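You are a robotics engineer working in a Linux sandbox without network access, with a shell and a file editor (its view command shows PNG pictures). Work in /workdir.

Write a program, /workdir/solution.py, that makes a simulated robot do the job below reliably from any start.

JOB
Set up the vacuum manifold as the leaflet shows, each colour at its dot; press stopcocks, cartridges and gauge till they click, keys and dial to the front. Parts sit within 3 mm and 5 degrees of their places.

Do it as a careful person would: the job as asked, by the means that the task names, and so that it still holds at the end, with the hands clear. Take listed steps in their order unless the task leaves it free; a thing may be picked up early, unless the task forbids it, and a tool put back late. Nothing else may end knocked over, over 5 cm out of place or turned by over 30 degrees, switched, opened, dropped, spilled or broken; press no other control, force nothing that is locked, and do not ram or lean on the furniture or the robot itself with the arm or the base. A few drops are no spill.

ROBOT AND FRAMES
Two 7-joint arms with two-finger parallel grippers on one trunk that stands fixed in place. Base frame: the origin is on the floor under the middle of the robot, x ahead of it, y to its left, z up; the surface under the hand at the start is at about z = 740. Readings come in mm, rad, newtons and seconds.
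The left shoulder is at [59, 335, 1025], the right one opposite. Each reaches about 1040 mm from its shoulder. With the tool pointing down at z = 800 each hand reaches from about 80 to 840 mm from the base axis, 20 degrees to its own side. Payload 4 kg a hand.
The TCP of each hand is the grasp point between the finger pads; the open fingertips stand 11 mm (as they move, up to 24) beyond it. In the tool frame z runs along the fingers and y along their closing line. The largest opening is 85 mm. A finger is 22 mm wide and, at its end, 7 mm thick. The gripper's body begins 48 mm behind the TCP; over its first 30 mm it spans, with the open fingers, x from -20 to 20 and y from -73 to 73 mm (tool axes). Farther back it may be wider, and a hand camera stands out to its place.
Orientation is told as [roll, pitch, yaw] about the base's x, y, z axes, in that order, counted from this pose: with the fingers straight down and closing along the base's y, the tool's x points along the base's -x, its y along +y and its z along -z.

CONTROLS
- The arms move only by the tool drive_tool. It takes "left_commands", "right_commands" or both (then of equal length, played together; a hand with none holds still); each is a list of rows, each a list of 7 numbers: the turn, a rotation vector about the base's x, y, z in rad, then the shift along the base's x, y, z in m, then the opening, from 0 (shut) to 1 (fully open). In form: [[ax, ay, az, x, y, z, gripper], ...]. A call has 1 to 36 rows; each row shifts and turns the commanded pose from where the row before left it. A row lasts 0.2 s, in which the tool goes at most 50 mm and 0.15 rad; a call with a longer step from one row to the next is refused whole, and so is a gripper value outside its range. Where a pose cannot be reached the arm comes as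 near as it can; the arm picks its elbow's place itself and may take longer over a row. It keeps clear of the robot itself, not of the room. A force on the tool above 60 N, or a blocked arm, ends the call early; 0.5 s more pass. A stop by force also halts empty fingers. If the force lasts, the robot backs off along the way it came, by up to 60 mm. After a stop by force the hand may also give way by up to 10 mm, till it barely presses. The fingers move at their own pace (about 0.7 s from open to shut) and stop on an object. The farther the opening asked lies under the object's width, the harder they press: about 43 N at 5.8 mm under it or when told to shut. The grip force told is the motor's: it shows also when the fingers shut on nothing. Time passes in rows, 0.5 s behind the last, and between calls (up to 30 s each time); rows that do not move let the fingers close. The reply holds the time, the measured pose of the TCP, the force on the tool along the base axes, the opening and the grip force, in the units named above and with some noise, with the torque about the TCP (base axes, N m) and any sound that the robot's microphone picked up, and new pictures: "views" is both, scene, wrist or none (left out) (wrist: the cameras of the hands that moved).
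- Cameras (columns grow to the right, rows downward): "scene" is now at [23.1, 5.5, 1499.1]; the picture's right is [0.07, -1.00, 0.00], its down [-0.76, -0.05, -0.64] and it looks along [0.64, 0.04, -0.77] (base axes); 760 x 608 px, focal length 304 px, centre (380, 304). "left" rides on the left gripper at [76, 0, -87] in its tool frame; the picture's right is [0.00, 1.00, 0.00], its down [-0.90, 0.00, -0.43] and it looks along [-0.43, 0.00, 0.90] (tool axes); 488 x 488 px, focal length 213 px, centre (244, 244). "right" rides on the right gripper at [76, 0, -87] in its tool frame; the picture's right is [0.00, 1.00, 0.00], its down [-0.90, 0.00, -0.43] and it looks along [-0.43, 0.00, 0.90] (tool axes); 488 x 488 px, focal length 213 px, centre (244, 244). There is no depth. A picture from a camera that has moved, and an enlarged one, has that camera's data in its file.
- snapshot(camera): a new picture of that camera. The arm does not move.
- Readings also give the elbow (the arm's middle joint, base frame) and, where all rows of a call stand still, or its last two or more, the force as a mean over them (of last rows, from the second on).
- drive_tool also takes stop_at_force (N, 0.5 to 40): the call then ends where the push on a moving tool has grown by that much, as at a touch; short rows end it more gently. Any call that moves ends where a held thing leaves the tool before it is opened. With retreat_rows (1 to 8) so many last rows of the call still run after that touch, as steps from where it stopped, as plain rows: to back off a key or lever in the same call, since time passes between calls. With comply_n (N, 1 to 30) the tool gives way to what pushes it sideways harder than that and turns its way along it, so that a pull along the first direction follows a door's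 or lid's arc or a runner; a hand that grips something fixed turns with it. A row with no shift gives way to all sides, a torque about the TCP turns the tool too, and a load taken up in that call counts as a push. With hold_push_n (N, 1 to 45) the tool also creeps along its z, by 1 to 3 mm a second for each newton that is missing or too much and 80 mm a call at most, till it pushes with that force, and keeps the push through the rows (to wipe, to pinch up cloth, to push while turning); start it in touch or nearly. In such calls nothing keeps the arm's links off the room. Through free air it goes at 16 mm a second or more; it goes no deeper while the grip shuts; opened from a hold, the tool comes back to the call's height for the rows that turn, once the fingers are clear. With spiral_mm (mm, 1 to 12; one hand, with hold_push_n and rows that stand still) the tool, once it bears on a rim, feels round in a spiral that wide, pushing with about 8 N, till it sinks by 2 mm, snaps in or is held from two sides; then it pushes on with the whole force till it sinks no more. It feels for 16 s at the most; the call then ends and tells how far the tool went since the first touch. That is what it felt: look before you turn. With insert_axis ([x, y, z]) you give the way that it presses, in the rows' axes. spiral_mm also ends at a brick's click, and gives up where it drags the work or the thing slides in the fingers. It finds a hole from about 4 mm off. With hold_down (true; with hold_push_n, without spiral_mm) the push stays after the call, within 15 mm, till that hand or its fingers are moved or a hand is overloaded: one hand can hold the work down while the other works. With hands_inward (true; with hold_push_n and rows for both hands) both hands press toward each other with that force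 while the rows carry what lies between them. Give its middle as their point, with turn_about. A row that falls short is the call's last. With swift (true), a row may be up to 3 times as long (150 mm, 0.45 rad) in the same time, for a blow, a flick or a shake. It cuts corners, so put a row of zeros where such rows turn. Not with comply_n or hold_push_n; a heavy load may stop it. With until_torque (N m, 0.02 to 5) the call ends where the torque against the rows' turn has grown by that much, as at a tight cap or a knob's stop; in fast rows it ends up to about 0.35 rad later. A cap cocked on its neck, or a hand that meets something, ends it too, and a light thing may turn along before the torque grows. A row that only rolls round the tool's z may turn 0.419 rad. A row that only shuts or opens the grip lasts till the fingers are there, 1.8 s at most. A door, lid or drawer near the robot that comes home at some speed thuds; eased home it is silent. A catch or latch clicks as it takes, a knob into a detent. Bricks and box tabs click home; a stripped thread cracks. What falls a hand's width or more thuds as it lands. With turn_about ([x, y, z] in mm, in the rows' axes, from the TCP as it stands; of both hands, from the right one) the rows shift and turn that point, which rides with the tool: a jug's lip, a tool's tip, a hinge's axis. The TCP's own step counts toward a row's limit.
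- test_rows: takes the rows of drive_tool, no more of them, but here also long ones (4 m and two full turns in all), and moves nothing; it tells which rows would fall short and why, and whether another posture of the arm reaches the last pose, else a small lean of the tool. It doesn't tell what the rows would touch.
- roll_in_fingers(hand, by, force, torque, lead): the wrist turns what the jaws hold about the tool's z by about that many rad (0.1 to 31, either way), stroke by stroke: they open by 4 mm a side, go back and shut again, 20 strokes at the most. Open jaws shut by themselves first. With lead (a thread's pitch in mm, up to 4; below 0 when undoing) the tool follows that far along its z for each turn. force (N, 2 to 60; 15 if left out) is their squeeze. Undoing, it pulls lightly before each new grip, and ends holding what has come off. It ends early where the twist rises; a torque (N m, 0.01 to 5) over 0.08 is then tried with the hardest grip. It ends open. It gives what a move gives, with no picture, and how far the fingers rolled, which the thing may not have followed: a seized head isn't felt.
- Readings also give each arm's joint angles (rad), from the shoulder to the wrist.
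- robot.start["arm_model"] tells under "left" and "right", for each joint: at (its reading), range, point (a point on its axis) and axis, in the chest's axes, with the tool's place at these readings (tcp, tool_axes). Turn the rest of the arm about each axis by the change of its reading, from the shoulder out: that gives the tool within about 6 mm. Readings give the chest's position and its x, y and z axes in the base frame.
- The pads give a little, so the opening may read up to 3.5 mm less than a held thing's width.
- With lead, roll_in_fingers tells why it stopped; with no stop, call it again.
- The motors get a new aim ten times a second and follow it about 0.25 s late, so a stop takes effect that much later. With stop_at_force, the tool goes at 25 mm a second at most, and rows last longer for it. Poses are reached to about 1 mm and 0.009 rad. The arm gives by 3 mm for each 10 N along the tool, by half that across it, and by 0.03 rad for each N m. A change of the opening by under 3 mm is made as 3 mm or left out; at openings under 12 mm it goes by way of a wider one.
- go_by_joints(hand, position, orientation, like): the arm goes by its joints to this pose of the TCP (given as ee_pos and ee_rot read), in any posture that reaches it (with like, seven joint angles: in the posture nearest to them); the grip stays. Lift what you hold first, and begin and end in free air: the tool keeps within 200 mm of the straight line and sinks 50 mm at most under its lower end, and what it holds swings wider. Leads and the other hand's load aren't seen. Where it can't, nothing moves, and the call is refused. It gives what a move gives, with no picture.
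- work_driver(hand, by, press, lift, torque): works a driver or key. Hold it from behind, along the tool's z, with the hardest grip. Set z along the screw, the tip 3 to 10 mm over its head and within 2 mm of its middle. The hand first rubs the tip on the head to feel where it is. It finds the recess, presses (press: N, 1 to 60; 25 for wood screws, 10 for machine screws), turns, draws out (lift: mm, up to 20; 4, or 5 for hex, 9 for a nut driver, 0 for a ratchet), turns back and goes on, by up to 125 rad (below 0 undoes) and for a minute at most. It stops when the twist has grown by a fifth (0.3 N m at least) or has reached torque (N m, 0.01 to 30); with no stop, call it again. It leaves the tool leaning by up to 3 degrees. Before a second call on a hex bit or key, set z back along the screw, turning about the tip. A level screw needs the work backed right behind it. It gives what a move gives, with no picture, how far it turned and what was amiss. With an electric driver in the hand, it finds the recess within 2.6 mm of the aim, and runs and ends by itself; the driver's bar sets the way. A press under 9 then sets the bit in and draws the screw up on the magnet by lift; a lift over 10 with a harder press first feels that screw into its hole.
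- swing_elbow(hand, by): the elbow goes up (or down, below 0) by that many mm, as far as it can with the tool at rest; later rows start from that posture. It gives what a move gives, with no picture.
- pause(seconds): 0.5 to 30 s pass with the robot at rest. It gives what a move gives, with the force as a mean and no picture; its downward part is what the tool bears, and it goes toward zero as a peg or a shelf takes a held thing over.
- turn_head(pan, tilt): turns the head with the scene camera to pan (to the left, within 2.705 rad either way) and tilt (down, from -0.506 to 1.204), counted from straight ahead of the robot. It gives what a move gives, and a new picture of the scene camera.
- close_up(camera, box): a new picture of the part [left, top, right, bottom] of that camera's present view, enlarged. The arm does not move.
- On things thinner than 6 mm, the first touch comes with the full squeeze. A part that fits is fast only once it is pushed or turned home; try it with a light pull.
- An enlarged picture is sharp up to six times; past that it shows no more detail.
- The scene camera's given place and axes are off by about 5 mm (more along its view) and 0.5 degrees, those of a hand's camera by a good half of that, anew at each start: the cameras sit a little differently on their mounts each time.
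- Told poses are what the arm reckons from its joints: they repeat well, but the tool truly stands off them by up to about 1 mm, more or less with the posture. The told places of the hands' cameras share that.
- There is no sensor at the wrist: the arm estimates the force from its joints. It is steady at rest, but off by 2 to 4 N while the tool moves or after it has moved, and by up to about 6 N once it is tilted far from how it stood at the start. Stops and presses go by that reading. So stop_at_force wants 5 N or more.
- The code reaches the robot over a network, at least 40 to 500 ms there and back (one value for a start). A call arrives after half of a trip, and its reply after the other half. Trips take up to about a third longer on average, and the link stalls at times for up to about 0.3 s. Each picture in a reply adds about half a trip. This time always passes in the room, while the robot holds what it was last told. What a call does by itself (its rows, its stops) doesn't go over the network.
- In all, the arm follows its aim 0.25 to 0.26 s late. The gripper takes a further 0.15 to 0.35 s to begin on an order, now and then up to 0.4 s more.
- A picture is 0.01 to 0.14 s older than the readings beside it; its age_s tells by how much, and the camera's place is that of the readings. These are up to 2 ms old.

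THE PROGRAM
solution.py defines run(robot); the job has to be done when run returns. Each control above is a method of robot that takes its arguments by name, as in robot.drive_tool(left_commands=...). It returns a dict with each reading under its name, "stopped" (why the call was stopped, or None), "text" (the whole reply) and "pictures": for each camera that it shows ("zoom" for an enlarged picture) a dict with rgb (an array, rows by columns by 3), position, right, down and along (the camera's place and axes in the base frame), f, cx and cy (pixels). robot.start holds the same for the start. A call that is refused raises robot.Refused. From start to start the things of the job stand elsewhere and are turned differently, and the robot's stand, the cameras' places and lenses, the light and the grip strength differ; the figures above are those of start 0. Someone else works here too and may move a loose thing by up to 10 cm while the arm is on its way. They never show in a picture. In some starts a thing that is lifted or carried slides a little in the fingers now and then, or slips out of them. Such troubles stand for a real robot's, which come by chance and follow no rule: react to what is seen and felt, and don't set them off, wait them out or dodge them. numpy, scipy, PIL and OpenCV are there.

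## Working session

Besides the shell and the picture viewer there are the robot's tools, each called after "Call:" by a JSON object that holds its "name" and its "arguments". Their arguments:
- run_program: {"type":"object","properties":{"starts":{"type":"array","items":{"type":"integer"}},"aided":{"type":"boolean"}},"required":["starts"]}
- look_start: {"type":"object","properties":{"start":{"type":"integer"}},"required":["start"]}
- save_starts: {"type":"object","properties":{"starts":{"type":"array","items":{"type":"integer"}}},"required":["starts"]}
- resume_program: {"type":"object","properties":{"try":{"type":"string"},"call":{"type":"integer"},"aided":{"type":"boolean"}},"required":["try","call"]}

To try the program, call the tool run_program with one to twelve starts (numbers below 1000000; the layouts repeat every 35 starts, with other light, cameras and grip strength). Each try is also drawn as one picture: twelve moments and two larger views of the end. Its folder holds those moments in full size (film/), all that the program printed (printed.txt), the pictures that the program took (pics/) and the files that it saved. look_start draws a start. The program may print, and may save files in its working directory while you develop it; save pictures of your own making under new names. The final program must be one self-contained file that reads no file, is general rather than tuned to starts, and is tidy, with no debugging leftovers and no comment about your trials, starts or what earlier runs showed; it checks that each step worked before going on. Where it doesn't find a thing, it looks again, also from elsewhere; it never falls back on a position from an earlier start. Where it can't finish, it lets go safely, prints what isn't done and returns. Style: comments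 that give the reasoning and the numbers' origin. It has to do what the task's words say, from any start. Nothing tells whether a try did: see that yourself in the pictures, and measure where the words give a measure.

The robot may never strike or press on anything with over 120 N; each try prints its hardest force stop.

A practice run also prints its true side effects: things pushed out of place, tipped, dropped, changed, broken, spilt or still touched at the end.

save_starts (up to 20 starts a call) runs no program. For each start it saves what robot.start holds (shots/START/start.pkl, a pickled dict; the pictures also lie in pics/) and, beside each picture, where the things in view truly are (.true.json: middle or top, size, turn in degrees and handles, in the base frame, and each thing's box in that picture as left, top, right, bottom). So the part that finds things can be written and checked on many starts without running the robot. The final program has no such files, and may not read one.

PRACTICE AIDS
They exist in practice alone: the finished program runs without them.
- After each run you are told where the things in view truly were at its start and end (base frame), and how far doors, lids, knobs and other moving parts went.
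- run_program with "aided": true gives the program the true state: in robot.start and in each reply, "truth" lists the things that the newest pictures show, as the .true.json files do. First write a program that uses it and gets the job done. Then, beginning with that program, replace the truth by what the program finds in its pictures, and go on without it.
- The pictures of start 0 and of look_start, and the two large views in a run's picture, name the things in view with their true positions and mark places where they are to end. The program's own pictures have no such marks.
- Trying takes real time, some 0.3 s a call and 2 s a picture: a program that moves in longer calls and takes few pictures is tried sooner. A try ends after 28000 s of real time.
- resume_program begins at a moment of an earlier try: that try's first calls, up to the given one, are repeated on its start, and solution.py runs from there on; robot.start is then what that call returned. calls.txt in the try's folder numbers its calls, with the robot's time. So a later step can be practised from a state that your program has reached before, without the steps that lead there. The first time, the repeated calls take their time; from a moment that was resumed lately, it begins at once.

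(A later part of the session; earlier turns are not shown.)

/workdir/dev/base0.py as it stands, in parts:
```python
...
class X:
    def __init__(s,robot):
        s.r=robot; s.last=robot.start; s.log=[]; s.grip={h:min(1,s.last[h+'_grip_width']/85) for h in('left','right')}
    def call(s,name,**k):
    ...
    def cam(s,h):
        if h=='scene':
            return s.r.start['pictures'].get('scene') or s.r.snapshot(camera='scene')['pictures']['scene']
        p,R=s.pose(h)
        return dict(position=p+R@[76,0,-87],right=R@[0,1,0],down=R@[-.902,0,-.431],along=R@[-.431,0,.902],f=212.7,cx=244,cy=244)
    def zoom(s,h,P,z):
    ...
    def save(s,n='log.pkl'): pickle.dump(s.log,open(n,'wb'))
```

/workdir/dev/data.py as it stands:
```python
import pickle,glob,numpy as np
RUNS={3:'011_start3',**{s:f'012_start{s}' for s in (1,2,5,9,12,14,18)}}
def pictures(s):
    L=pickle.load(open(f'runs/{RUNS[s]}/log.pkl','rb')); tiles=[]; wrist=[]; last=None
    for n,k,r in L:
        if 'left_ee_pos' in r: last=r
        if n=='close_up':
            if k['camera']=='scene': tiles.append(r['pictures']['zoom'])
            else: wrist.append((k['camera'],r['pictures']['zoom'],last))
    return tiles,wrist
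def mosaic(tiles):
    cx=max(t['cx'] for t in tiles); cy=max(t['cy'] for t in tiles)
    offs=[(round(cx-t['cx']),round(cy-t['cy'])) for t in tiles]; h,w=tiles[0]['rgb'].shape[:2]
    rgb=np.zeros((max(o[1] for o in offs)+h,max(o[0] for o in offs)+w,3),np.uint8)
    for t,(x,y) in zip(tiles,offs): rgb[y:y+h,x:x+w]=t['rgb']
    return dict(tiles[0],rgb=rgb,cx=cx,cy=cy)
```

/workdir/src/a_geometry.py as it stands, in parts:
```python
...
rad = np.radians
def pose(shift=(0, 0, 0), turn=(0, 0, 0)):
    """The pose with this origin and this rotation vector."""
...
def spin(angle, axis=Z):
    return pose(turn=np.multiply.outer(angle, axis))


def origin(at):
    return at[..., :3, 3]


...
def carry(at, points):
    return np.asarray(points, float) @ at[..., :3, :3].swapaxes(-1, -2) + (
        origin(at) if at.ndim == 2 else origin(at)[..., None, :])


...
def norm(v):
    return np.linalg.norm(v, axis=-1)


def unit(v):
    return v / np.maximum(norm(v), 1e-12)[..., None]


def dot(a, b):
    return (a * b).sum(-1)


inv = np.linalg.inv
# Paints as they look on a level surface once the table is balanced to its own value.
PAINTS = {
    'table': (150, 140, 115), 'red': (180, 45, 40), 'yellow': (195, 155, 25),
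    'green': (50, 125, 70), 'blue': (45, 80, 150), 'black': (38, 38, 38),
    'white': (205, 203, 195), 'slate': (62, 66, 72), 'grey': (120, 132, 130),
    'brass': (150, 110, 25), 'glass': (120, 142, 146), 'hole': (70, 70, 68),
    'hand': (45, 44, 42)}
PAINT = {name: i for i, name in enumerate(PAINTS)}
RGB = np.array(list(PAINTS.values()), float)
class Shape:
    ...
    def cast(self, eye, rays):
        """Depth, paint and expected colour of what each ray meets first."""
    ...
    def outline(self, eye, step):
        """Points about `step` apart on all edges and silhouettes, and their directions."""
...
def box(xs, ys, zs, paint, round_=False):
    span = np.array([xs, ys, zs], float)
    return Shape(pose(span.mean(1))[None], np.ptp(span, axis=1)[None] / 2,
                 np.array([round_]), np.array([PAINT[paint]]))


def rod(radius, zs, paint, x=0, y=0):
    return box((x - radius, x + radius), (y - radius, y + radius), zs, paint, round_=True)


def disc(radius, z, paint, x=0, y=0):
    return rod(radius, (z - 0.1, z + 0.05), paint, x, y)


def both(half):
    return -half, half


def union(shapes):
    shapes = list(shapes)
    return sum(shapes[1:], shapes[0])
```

View /tmp/m.png

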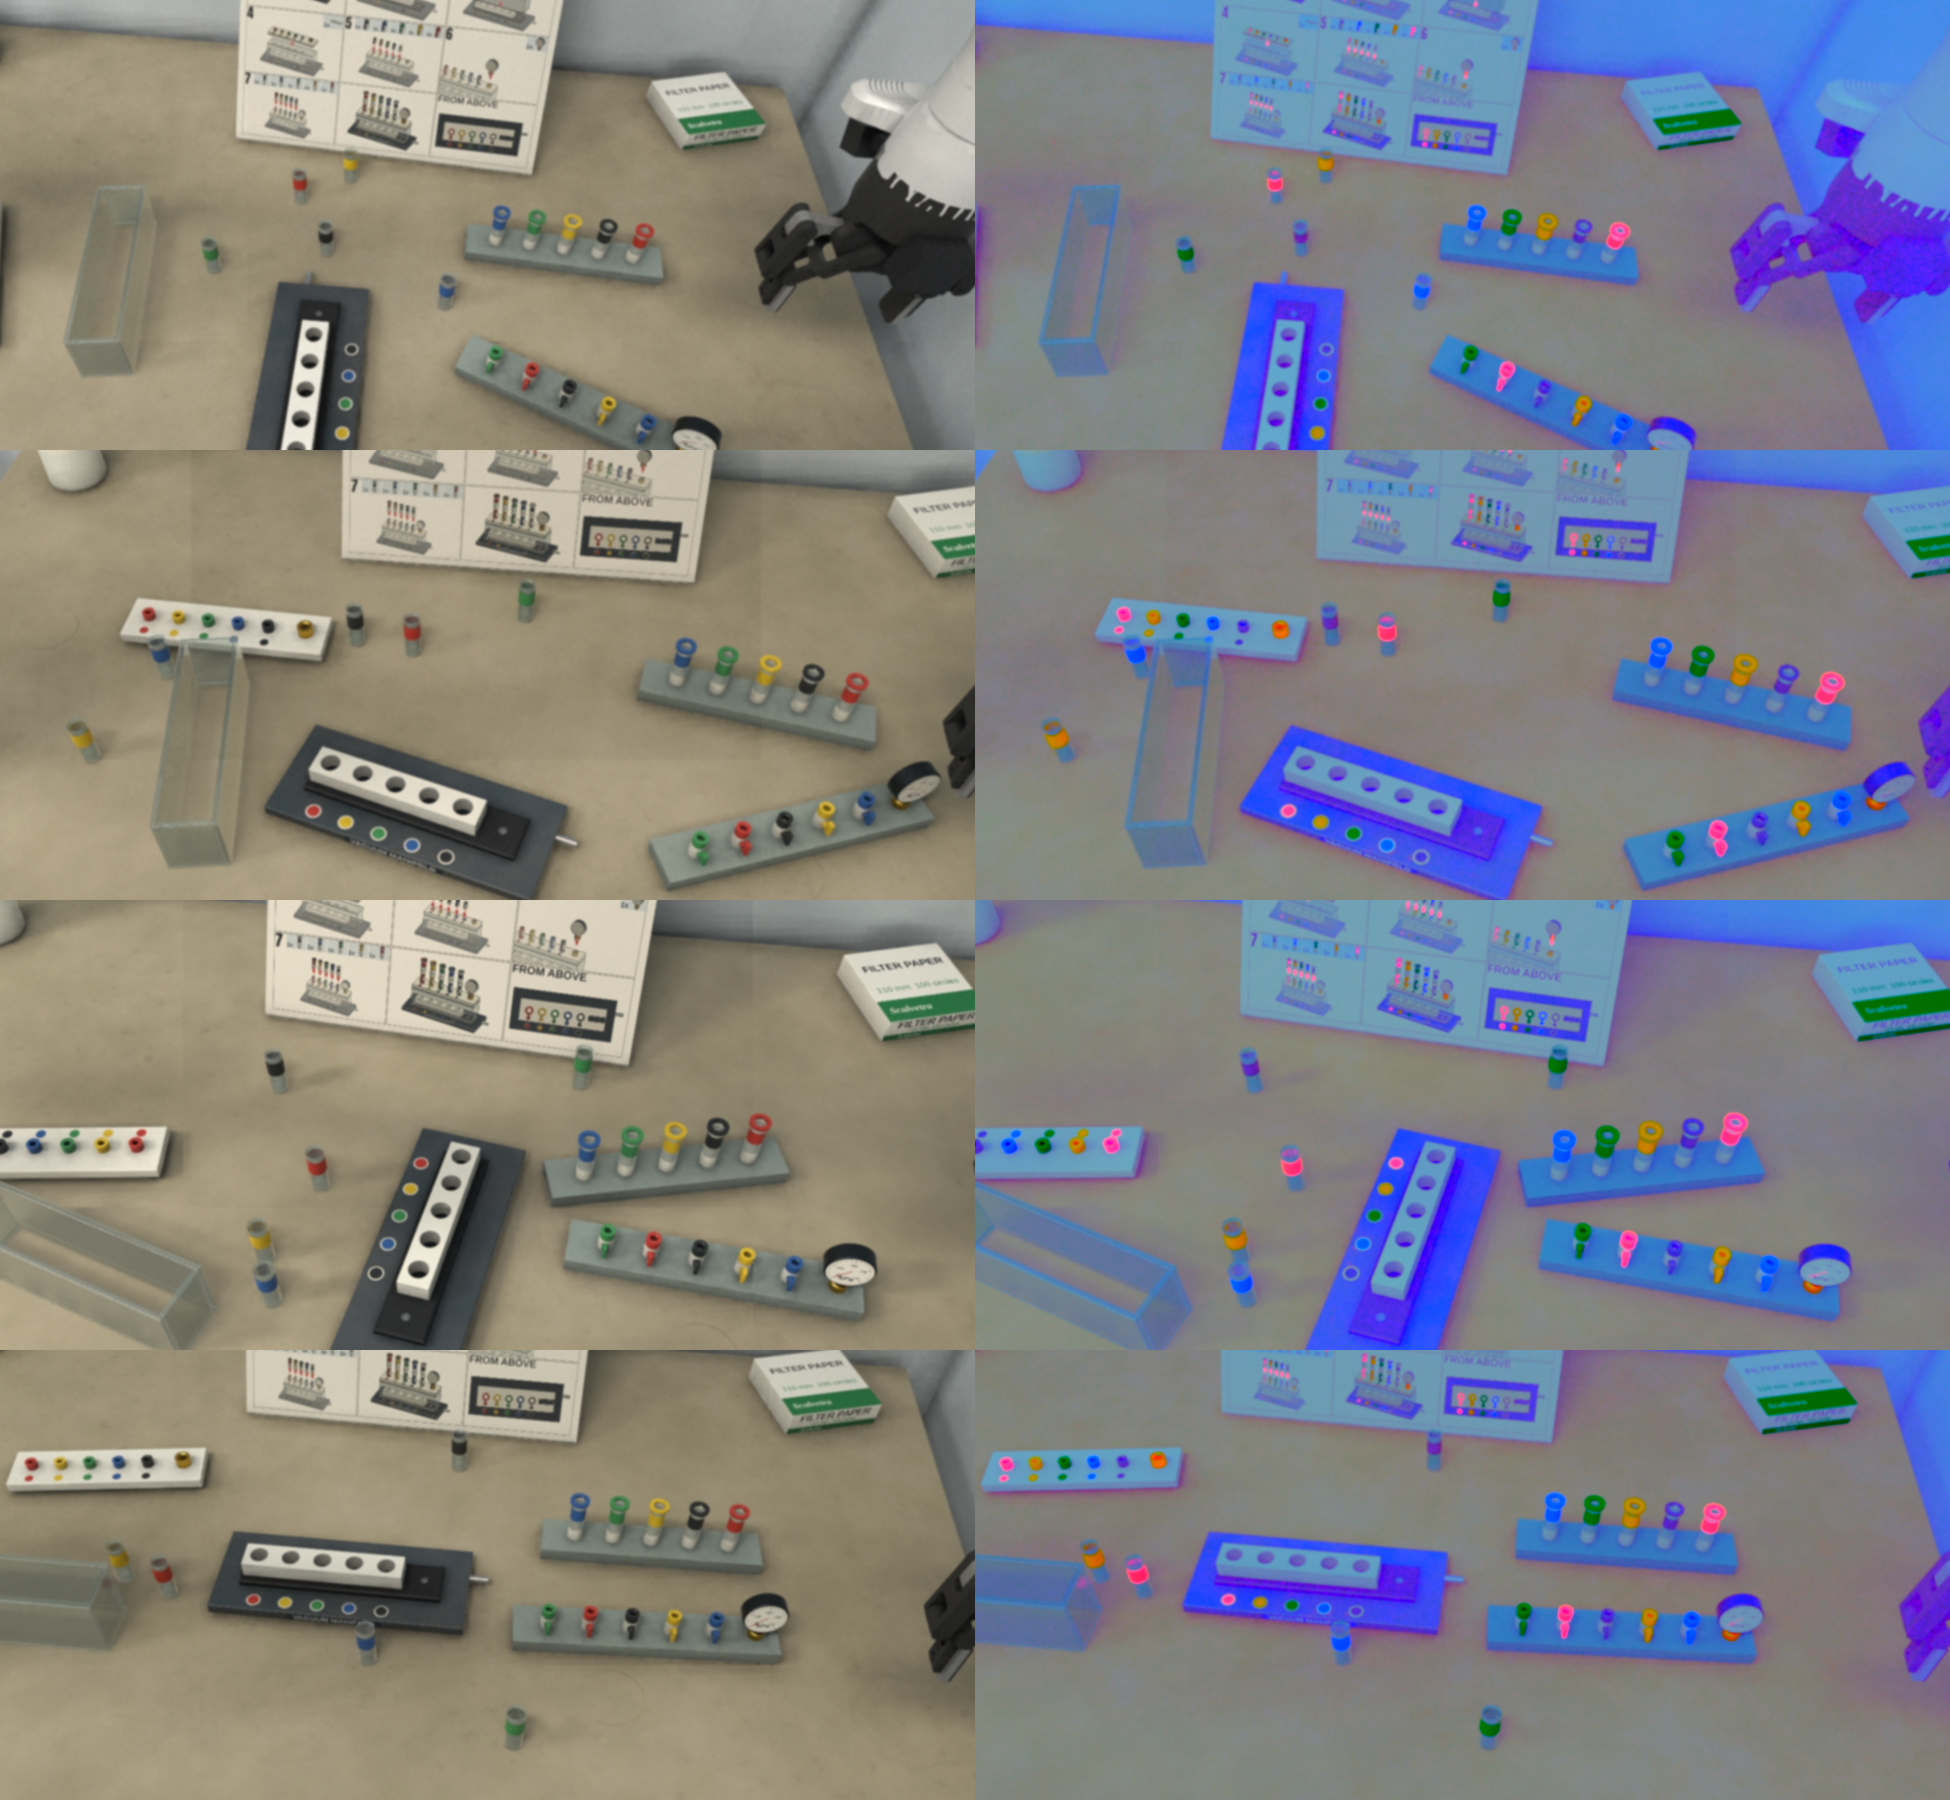

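```bash
cd /workdir; cat > src/b_models.py <<'EOF'

# -------------------------------------------------------------------- things
# All sizes were measured on the parts. Each part has its origin under its middle (or at its
# tip), z up, and its front (dots, key, dial) toward -y.

TABLE_Z = 740
COLOURS = ('red', 'yellow', 'green', 'blue', 'black')     # the leaflet's order, from the left
STATION = {colour: -88.2 + 34 * i for i, colour in enumerate(COLOURS)}
GAUGE_STATION = 90
RACK_PITCH = 42


def base_shape():
    shapes = [box(both(135), both(55), (0, 14), 'slate'),
              box(both(107.5), both(23.5), (14, 21), 'black'),
              box((-104.3, 66), both(15), (21, 39), 'white'),
              box((135, 155), (16, 24), (3, 11), 'any')]
    for colour, x in STATION.items():
        shapes += [disc(9.2, 39, 'hole', x), disc(7.9, 14.3, 'white', x, -42),
                   disc(6, 14.4, colour, x, -42)]
    return union(shapes)


def chamber_shape():
    # The rim shows about three times as strongly as a wall, so it counts as two more panes.
    return union(wall for zs in ((0, 70), (69.8, 70), (69.8, 70)) for side in (1, -1) for wall in (
        box(both(113), (24 * side, 29 * side), zs, 'glass'),
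        box((108 * side, 113 * side), both(24), zs, 'glass')))


def plate_shape():
    shapes = [box(both(113), both(29), (5, 17), 'white'), box(both(107), both(23), (0, 5), 'any'),
              rod(8.6, (17, 28), 'brass', GAUGE_STATION), disc(6, 28, 'any', GAUGE_STATION)]
    for colour, x in STATION.items():
        shapes += [rod(6.5, (17, 26), colour, x), disc(4.5, 26, 'any', x),
                   disc(4.8, 17.2, colour, x, -20.6)]
    return union(shapes)


def vial_shape(colour):
    # The band shows from outside only; through the mouth one sees what lies behind.
    return union([rod(8.65, (0, 28.2), 'glass'), rod(8.65, (28.2, 46), colour),
                  disc(8.65, 46, 'frost'), rod(8.65, (46, 52), 'glass')])


def stopcock_shape(colour):
    return union([rod(2.9, (0, 7), 'any'), rod(6.5, (7, 23.6), 'white'),
                  rod(6.6, (23.6, 32), colour), disc(4.5, 32, 'any'),
                  box(both(2), (-16.7, -9.7), (9, 24.7), colour),
                  box(both(2), (-9.7, -6), (13.2, 19.8), 'any')])


def cartridge_shape(colour):
    return union([rod(2.9, (0, 7), 'any'), rod(8, (7, 23), 'white'), rod(8, (23, 37.5), 'frost'),
                  rod(8.1, (37.5, 53.5), colour), rod(8.1, (53.5, 59.5), 'frost'),
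                  rod(10.3, (59.5, 62.5), colour), disc(6, 62.5, 'frost')])


def gauge_shape():
    facing_front = pose((0, 0, 44), (np.pi / 2, 0, 0))
    case = rod(22, both(8), 'black') + disc(20, 8, 'white')
    return union([rod(4.8, (0, 8.5), 'any'), rod(8.2, (8.5, 18), 'brass'),
                  rod(3.7, (18, 23), 'any'), case.moved(facing_front)])


def rack_shape(slots):
    return box(both(RACK_PITCH * slots / 2 + 15), both(25), (0, 15.5), 'grey')


def leaflet_shape():
    # An A3 board that leans back; only its white margin is of one colour.
    board = box(both(211), (0, 3), (0, 298), 'white') + box(both(199), (-0.2, 0), (14, 255), 'any')
    return board.moved(spin(rad(-25), X))


def finger_reach(width):
    """How far the fingertips stand beyond the TCP: they swing on 57.5 mm links."""
    return np.sqrt(57.5 ** 2 - (width / 2 - 5.5) ** 2) - 33


def fingers_shape(width):
    tip, gap = finger_reach(width), width / 2
    return union(part for side in (1, -1) for part in (
        box(both(11), (side * gap, side * (gap + 7.5)), (tip - 38, tip), 'hand'),
        box(both(7), (side * (gap + 7.5), side * (gap + 14)), (tip - 45, tip - 6.5), 'hand')))


def wrist_shape(width):
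    """The hand behind the fingers: knuckles, links, body, plug, camera, wrist."""
    tip, gap = finger_reach(width), width / 2
    knuckles = [box(both(19.5), (side * gap, side * (gap + 34)), (-60, tip - 40), 'hand')
                for side in (1, -1)]
    return union(knuckles + [
        box(both(20), both(73), (-90, tip - 62), 'hand'), rod(38, (-130, -78), 'hand'),
        box((-56, -30), both(22), (-128, -79), 'hand'), box((62, 102), both(17), (-122, -92), 'hand'),
        box((0, 100), both(46), (-190, -130), 'hand'), rod(47, (-350, -130), 'hand')])


class Thing:
    """Something in the room; `at` is None while it has not been found."""

    def __init__(self, kind, shape, colour=None):
        self.kind, self.shape, self.colour = kind, shape, colour
        self.name = f'{colour} {kind}' if colour else kind
        self.at = None
        self.host = None        # what it stands in, if not on the table

    @property
    def placed(self):
        return self.shape.moved(self.at)

EOF
python3 - <<'EOF'
s=open('/workdir/src/a_geometry.py').read()
old=s[s.index("PAINTS = {"):s.index("PAINT = {name")]
new='''PAINTS = {
    'table': (150, 140, 115), 'red': (180, 45, 40), 'yellow': (195, 155, 25),
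    'green': (50, 125, 70), 'blue': (45, 80, 150), 'black': (38, 38, 38),
    'white': (205, 203, 195), 'slate': (62, 66, 72), 'grey': (120, 132, 130),
    'glass': (120, 142, 146), 'frost': (135, 138, 128), 'brass': (150, 110, 25),
    'hole': (70, 70, 68), 'hand': (45, 44, 42), 'any': (128, 128, 128)}
'''
open('/workdir/src/a_geometry.py','w').write(s.replace(old,new))
EOF
cat > src/c_vision.py <<'EOF'

# -------------------------------------------------------------------- vision
# Things are first found by their colours (search), then measured by their edges (fit).

def evidence_table():
    """How much a pixel's label speaks for (+1) or against (-1) the paint expected there."""
    table = 2 * np.eye(len(PAINT)) - 1
    for paint, label, worth in (
            ('brass', 'yellow', 1), ('frost', 'glass', 1), ('frost', 'grey', 0.5),
            ('frost', 'white', 0), ('frost', 'table', -0.5), ('glass', 'grey', 0.5),
            ('glass', 'white', 0), ('white', 'glass', 0), ('white', 'grey', 0),
            ('grey', 'glass', 0), ('grey', 'slate', 0), ('black', 'slate', 0.5),
            ('slate', 'black', 0.5), ('slate', 'grey', 0), ('hand', 'black', 1),
            ('hand', 'slate', 1), ('hole', 'black', 1), ('hole', 'slate', 1)):
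        table[PAINT[paint], PAINT[label]] = worth
    table[PAINT['any']] = table[:, PAINT['any']] = 0
    return table.astype(np.float32)


EVIDENCE = evidence_table()


def classify(rgb):
    """Labels each pixel. Ratios of channels are used, since shade leaves them alone."""
    r, g, b = np.moveaxis(np.log(cv2.GaussianBlur(rgb, (0, 0), 0.8) + 8), -1, 0)
    redder, bluer = r - g, b - g
    hue = np.degrees(np.arctan2(bluer + 0.04, redder))
    vivid = np.hypot(redder, bluer + 0.04) > 0.33      # the table has 0.16, the paints 0.7 up
    cool = bluer - redder + 0.25                       # table 0, glass 0.1, racks 0.33
    light = np.exp(g) - 8
    rules = (('red', vivid & (abs(hue) < 45)), ('yellow', vivid & (abs(hue + 80) <= 35)),
             ('green', vivid & (abs(hue + 150) < 35)), ('blue', vivid & (hue > 90)),
             ('table', (cool < 0.055) & (light > 50)), ('black', light < 50),
             ('slate', light < 88), ('white', light > 168), ('glass', cool < 0.23))
    return np.select([rule for _, rule in rules], [PAINT[name] for name, _ in rules],
                     PAINT['grey']).astype(np.uint8)


class Camera:
    """What is known of a camera beyond its told place: its mount's error and colour cast."""

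    def __init__(self, shift, turn):
        self.doubt = np.diag([shift] * 3 + [rad(turn)] * 3)
        self.mount = np.eye(4)
        self.gain = np.ones(3)


class View:
    """One picture. `blind` is the part of the robot that may stand in it."""

    def __init__(self, picture, camera, blind):
        self.camera, self.blind = camera, blind
        self.raw = cv2.GaussianBlur(np.asarray(picture['rgb'], np.float32), (0, 0), 0.8)
        self.size = np.array(self.raw.shape[1::-1])
        axes = np.array([picture['right'], picture['down'], picture['along']]).T
        self.told = pose(picture['position'], Rotation.from_matrix(axes).as_rotvec())
        self.focal = float(picture['f'])
        self.centre = np.array([picture['cx'], picture['cy']], float) - 0.5
        self.rgb = self.labels = None

    @property
    def at(self):
        return self.told @ self.camera.mount

    def pixel(self, points):
        q = (points - origin(self.at)) @ self.at[:3, :3]
        return self.centre + self.focal * q[..., :2] / np.maximum(q[..., 2:], 1)

    def rays(self, pixels):
        q = (pixels - self.centre) / self.focal
        return unit(np.concatenate([q, np.ones_like(q[..., :1])], -1)) @ self.at[:3, :3].T

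    def on_level(self, pixels, z):
        rays = self.rays(pixels)
        return origin(self.at) + rays * (z - self.at[2, 3]) / np.minimum(rays[..., 2:], -1e-3)

    def inside(self, pixels):
        return ((pixels > 3) & (pixels < self.size - 4)).all(-1)

    def scale(self, point):
        """Pixels per mm at this point."""
        return self.focal / max((point - origin(self.at)) @ self.at[:3, 2], 1)

    def within(self, shape, low, high):
        """The solids that may show between these two pixels."""
        q = self.pixel(shape.corners())
        return shape[((q.max(1) > low) & (q.min(1) < high)).all(-1)]

    def balance(self, scene):
        """Takes out exposure and colour cast, by the table and the white things in view."""
        grid = np.stack(np.meshgrid(*np.linspace(4, self.size - 5, 36).T), -1).reshape(-1, 2)
        _, paint, expected = (scene + self.blind).cast(origin(self.at), self.rays(grid))
        seen = self.raw[grid[:, 1].astype(int), grid[:, 0].astype(int)] + 1
        table = (paint == PAINT['table']) & in_work_area(self.on_level(grid, TABLE_Z))
        white = (paint == PAINT['white']) & (expected[:, 1] > 190)
        for known in (table, table | white):
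            if known.sum() > 100:
                self.camera.gain = np.median(expected[known] / seen[known], 0)
                break
        self.rgb = self.raw * self.camera.gain.astype(np.float32)
        self.labels = classify(self.rgb)
        return self

    def unexplained(self, known):
        """The labels, with all wiped that the known solids account for."""
        labels = np.pad(self.labels[1:-1, 1:-1], 1, constant_values=PAINT['any'])
        known = self.within(known + self.blind, 0, self.size)
        for paint in np.unique(known.paint):
            cover = np.zeros_like(labels)
            for corners in known[known.paint == paint].corners():
                if ((corners - origin(self.at)) @ self.at[:3, 2]).min() > 5:
                    hull = cv2.convexHull(self.pixel(corners).astype(np.int32))
                    cv2.fillConvexPoly(cover, hull, 1)
            cover = cv2.dilate(cover, np.ones((5, 5), np.uint8)) > 0
            if paint != PAINT['hand']:
                cover &= (EVIDENCE[paint] > 0)[labels]
            labels[cover] = PAINT['any']
        return labels


WORK_AREA = np.array([(300, -450), (960, 680)])     # the part of the table the hands can serve


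def in_work_area(points):
    return ((points[..., :2] > WORK_AREA[0]) & (points[..., :2] < WORK_AREA[1])).all(-1)


def template(view, shape, at, rim):
    """Points on what shows of the shape and (with rim) on the table round it, with their
    paints and with weights that give each paint the same say."""
    shape, eye = shape.moved(at), origin(view.at)
    rng = np.random.default_rng(0)
    solid = np.arange(600) % len(shape.half)
    spread = shape.half[solid] + 6 * (rng.random((600, 1)) < 0.35)
    aims = carry(shape.at[solid], (rng.uniform(-1, 1, (600, 3)) * spread)[:, None])[:, 0]
    rays = unit(aims - eye)
    depth, paint, _ = shape.cast(eye, rays)
    depth = np.where(np.isfinite(depth), depth, (TABLE_Z - eye[2]) / np.minimum(rays[:, 2], -1e-3))
    kinds = [p for p in np.unique(paint) if (paint == p).sum() > 3 and p != PAINT['any']
             and (rim or p != PAINT['table'])]
    # Paints take turns, so that the first few points already tell a lot.
    count = max(12, 120 // max(len(kinds), 1))
    order = np.array([np.resize(np.flatnonzero(paint == p), count) for p in kinds], int).T.ravel()
    return (eye + rays * depth[:, None])[order] - origin(at), paint[order]


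def agreement(view, labels, points, paints):
    q = np.clip(np.rint(view.pixel(points)).astype(np.int32), 0, view.size - 1)
    return EVIDENCE[paints, labels[q[..., 1], q[..., 0]]]


def search(view, labels, shape, stances, places, rim=True):
    """The best of all stances (poses), each shifted to all places: (score, pose).
    The score runs from -1 to 1; most places are dropped after a few points."""
    best = -1, None
    for stance in stances:
        points, paints = template(view, shape, pose(places.mean(0)) @ stance, rim)
        if not len(points):
            continue
        spots, total = places + origin(stance), np.zeros(len(places))
        for a, b in ((0, 8), (8, 24), (24, 56), (56, None)):
            keep = np.argsort(-total, kind='stable')[:max(len(total) // 6, 40) if a else None]
            spots, total = spots[keep], total[keep]
            total += agreement(view, labels, spots[:, None] + points[a:b], paints[a:b]).sum(1)
        if total.max() / len(points) > best[0]:
            best = total.max() / len(points), pose(spots[total.argmax()] - origin(stance)) @ stance
    return best


def grid(centre, radius, step):
    ticks = np.arange(-(radius // step), radius // step + 1) * step
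    offsets = np.array(list(itertools.product(ticks, ticks, [0])), float)
    return centre + offsets[norm(offsets) <= radius * 1.05]


def edges(view, thing, others, span):
    """Looks for the thing's edges within `span` pixels of where they are expected.
    Gives the model's points, the normals of the planes through the eye in which they were
    seen, and how many were looked for."""
    eye, shape, scale = origin(view.at), thing.placed, view.scale(origin(thing.at))
    points, ways = shape.outline(eye, 4 / scale)
    q = view.pixel(points)
    points, ways, q = (a[view.inside(q)] for a in (points, ways, q))
    if not len(q):
        return points, ways, 0
    along = unit(view.pixel(points + 0.01 * ways) - q)
    across = along[:, ::-1] * (-1, 1)
    # An edge counts if nothing hides it and its two sides should differ in colour.
    scene = shape + view.within(others + view.blind, q.min(0) - 2, q.max(0) + 2)
    depth, paint, colour = (np.split(a, 2) for a in scene.cast(
        eye, view.rays(np.vstack([q + 1.5 * across, q - 1.5 * across]))))
    contrast = colour[0] - colour[1]
    use = ((np.minimum(*depth) > norm(points - eye) - 1 - 5 / scale) & (norm(contrast) > 10)
           & ~np.isin(paint, [PAINT['any'], PAINT['hand']]).any(0))
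    points, q, along, across, contrast = (a[use] for a in (points, q, along, across, contrast))
    if not len(q):
        return points, points, 0
    steps = np.arange(-span - 1, span + 2)
    line = q[:, None] + steps[:, None] * across[:, None]
    profile = sum(cv2.remap(view.rgb, (line + k * along[:, None]).astype(np.float32), None,
                            cv2.INTER_LINEAR, borderMode=cv2.BORDER_REPLICATE)
                  for k in (-1.2, 0, 1.2)) / 3
    slope = np.gradient(dot(profile, unit(contrast)[:, None]), axis=1)[:, 1:-1]
    before, here, after = slope[:, :-2], slope[:, 1:-1], slope[:, 2:]
    merit = np.where((here >= before) & (here >= after), np.sqrt(np.maximum(here, 0)), 0)
    pick = np.arange(len(q)), (merit * np.exp(-(steps[2:-2] / span) ** 2 / 0.72)).argmax(1)
    before, here, after = before[pick], here[pick], after[pick]
    offset = steps[2:-2][pick[1]] + np.clip(
        0.5 * (before - after) / np.minimum(before - 2 * here + after, -1e-6), -0.5, 0.5)
    seen = (merit[pick] > 0) & (here > np.maximum(1, 0.04 * norm(contrast)))
    q = q + offset[:, None] * across
    return points[seen], unit(np.cross(view.rays(q), view.rays(q + along)))[seen], len(q)


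def freedom(at, slides, turns, about=None):
    """The small motions open to a thing, as columns in its own frame; each is given in the
    room's axes, as long as it is likely to be."""
    lever = np.zeros(3) if about is None else origin(at) - about
    columns = [(s, np.zeros(3)) for s in slides] + [(np.cross(w, lever), w) for w in turns]
    return (np.array(columns, float) @ at[:3, :3]).reshape(-1, 6).T


def fit(views, loose, others, cameras=(), spans=(10, 6, 4, 3)):
    """Moves the loose things ({thing: freedom}) and the cameras' mounts till the models' edges
    lie on the pictures'. Gives for each thing the share of its edges found within 1.5 pixels."""
    motions = {**loose, **{camera: camera.doubt for camera in cameras}}
    ends = np.cumsum([0] + [m.shape[1] for m in motions.values()])
    cells = {key: slice(a, b) for key, a, b in zip(motions, ends, ends[1:])}
    starts = {key: key.at if key in loose else key.mount for key in motions}
    state = np.zeros(ends[-1])
    for span in spans:
        sightings = []
        for view, thing in itertools.product(views, loose):
            rest = union([others] + [t.placed for t in loose if t is not thing])
            points, normals, sought = edges(view, thing, rest, span)
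            sightings.append((view, thing, carry(inv(thing.at), points),
                              normals @ view.at[:3, :3], sought))
        for _ in range(4):
            # Gauss-Newton with Cauchy weights. Neighbouring edge points err alike, so one thing
            # in one picture counts as 40 readings of 0.4 pixels at the most.
            stiffness, pull = np.eye(len(state)), -state
            tally = {thing: np.zeros(2) for thing in loose}
            for view, thing, points, normals, sought in sightings:
                link = inv(view.at) @ thing.at
                seen = carry(link, points)
                normals = normals * (view.focal / np.maximum(seen[:, 2:], 1))
                miss, own = dot(seen, normals), normals @ link[:3, :3]
                slopes = np.zeros((len(miss), len(state)))
                slopes[:, cells[thing]] = np.c_[own, np.cross(points, own)] @ loose[thing]
                if view.camera in cells:
                    slopes[:, cells[view.camera]] = -np.c_[
                        normals, np.cross(seen, normals)] @ view.camera.doubt
                weight = min(1, 40 / max(sought, 1)) / 0.16 / (1 + (miss / max(0.5, span / 5)) ** 2)
                stiffness += slopes.T * weight @ slopes
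                pull = pull - slopes.T @ (weight * miss)
                tally[thing] += (abs(miss) < 1.5).sum(), sought
            state = state + np.linalg.solve(stiffness, pull)
            for key, motion in motions.items():
                moved = starts[key] @ pose(*np.split(motion @ state[cells[key]], 2))
                setattr(key, 'at' if key in loose else 'mount', moved)
    return {thing: found / max(sought, 20) for thing, (found, sought) in tally.items()}

EOF
cat > dev/lib.py <<'EOF'
import sys,glob
sys.path.insert(0,'/workdir/dev')
for f in sorted(glob.glob('/workdir/src/*.py')): exec(compile(open(f).read(),f,'exec'))
from PIL import Image
np.set_printoptions(precision=2,suppress=True,linewidth=200)
def toolpose(r,h): return pose(r[h+'_ee_pos'],Rotation.from_euler('xyz',r[h+'_ee_rot']).as_rotvec())@spin(np.pi,Y)
def handshape(r,h): w=r[h+'_grip_width']; return (fingers_shape(w)+wrist_shape(w)).moved(toolpose(r,h))
LAB=RGB.copy(); LAB[PAINT['glass']]=(0,255,255); LAB[PAINT['grey']]=(150,150,200); LAB[PAINT['any']]=(255,0,255); LAB[PAINT['white']]=255; LAB[PAINT['black']]=0
def drawn(view,things,scale=1,others=None):
    im=cv2.resize(np.clip(view.rgb,0,255).astype(np.uint8),None,fx=scale,fy=scale,interpolation=cv2.INTER_CUBIC)
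    for t in things:
        if t.at is None: continue
        rest=union([view.blind]+[u.placed for u in things if u is not t and u.at is not None])
        P,_,_=edges(view,t,rest,3)
        for p in view.pixel(P): cv2.circle(im,tuple(np.round((p+.5)*scale-.5).astype(int)),1,(255,0,255),-1)
    return im
def sheet(ims,cols,out='/tmp/m.png'):
    h=max(i.shape[0] for i in ims); w=max(i.shape[1] for i in ims); M=np.zeros((h*-(-len(ims)//cols),w*cols,3),np.uint8)
    for k,i in enumerate(ims): M[k//cols*h:k//cols*h+i.shape[0],k%cols*w:k%cols*w+i.shape[1]]=i
    Image.fromarray(M).save(out)
EOF
cat > dev/t1.py <<'EOF'
from lib import *
from data import *
import time
NOTHING=box((0,1),(0,1),(-2,-1),'any')
ims=[];w=[]
for s in (1,5,14):
    t,wr=pictures(s); v=View(mosaic(t),Camera(6,.5),NOTHING).balance(NOTHING)
    q=v.pixel(np.array([620,100,740.])).astype(int)
    ims.append(LAB[v.labels][q[1]-250:q[1]+330,q[0]-800:q[0]+800].astype(np.uint8))
    for h,p,r in wr[3::2][:3]:
        v=View(p,Camera(3,.3),handshape(r,h)).balance(NOTHING); w.append(np.hstack([v.rgb.clip(0,255),LAB[v.unexplained(NOTHING)]]).astype(np.uint8)[::2,::2])
sheet(ims,1); sheet(w,3,'/tmp/m2.png')
EOF
cd /workdir; time python3 dev/t1.py
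```

```text
real	0m1.609s
user	0m1.362s
sys	0m0.316s
```

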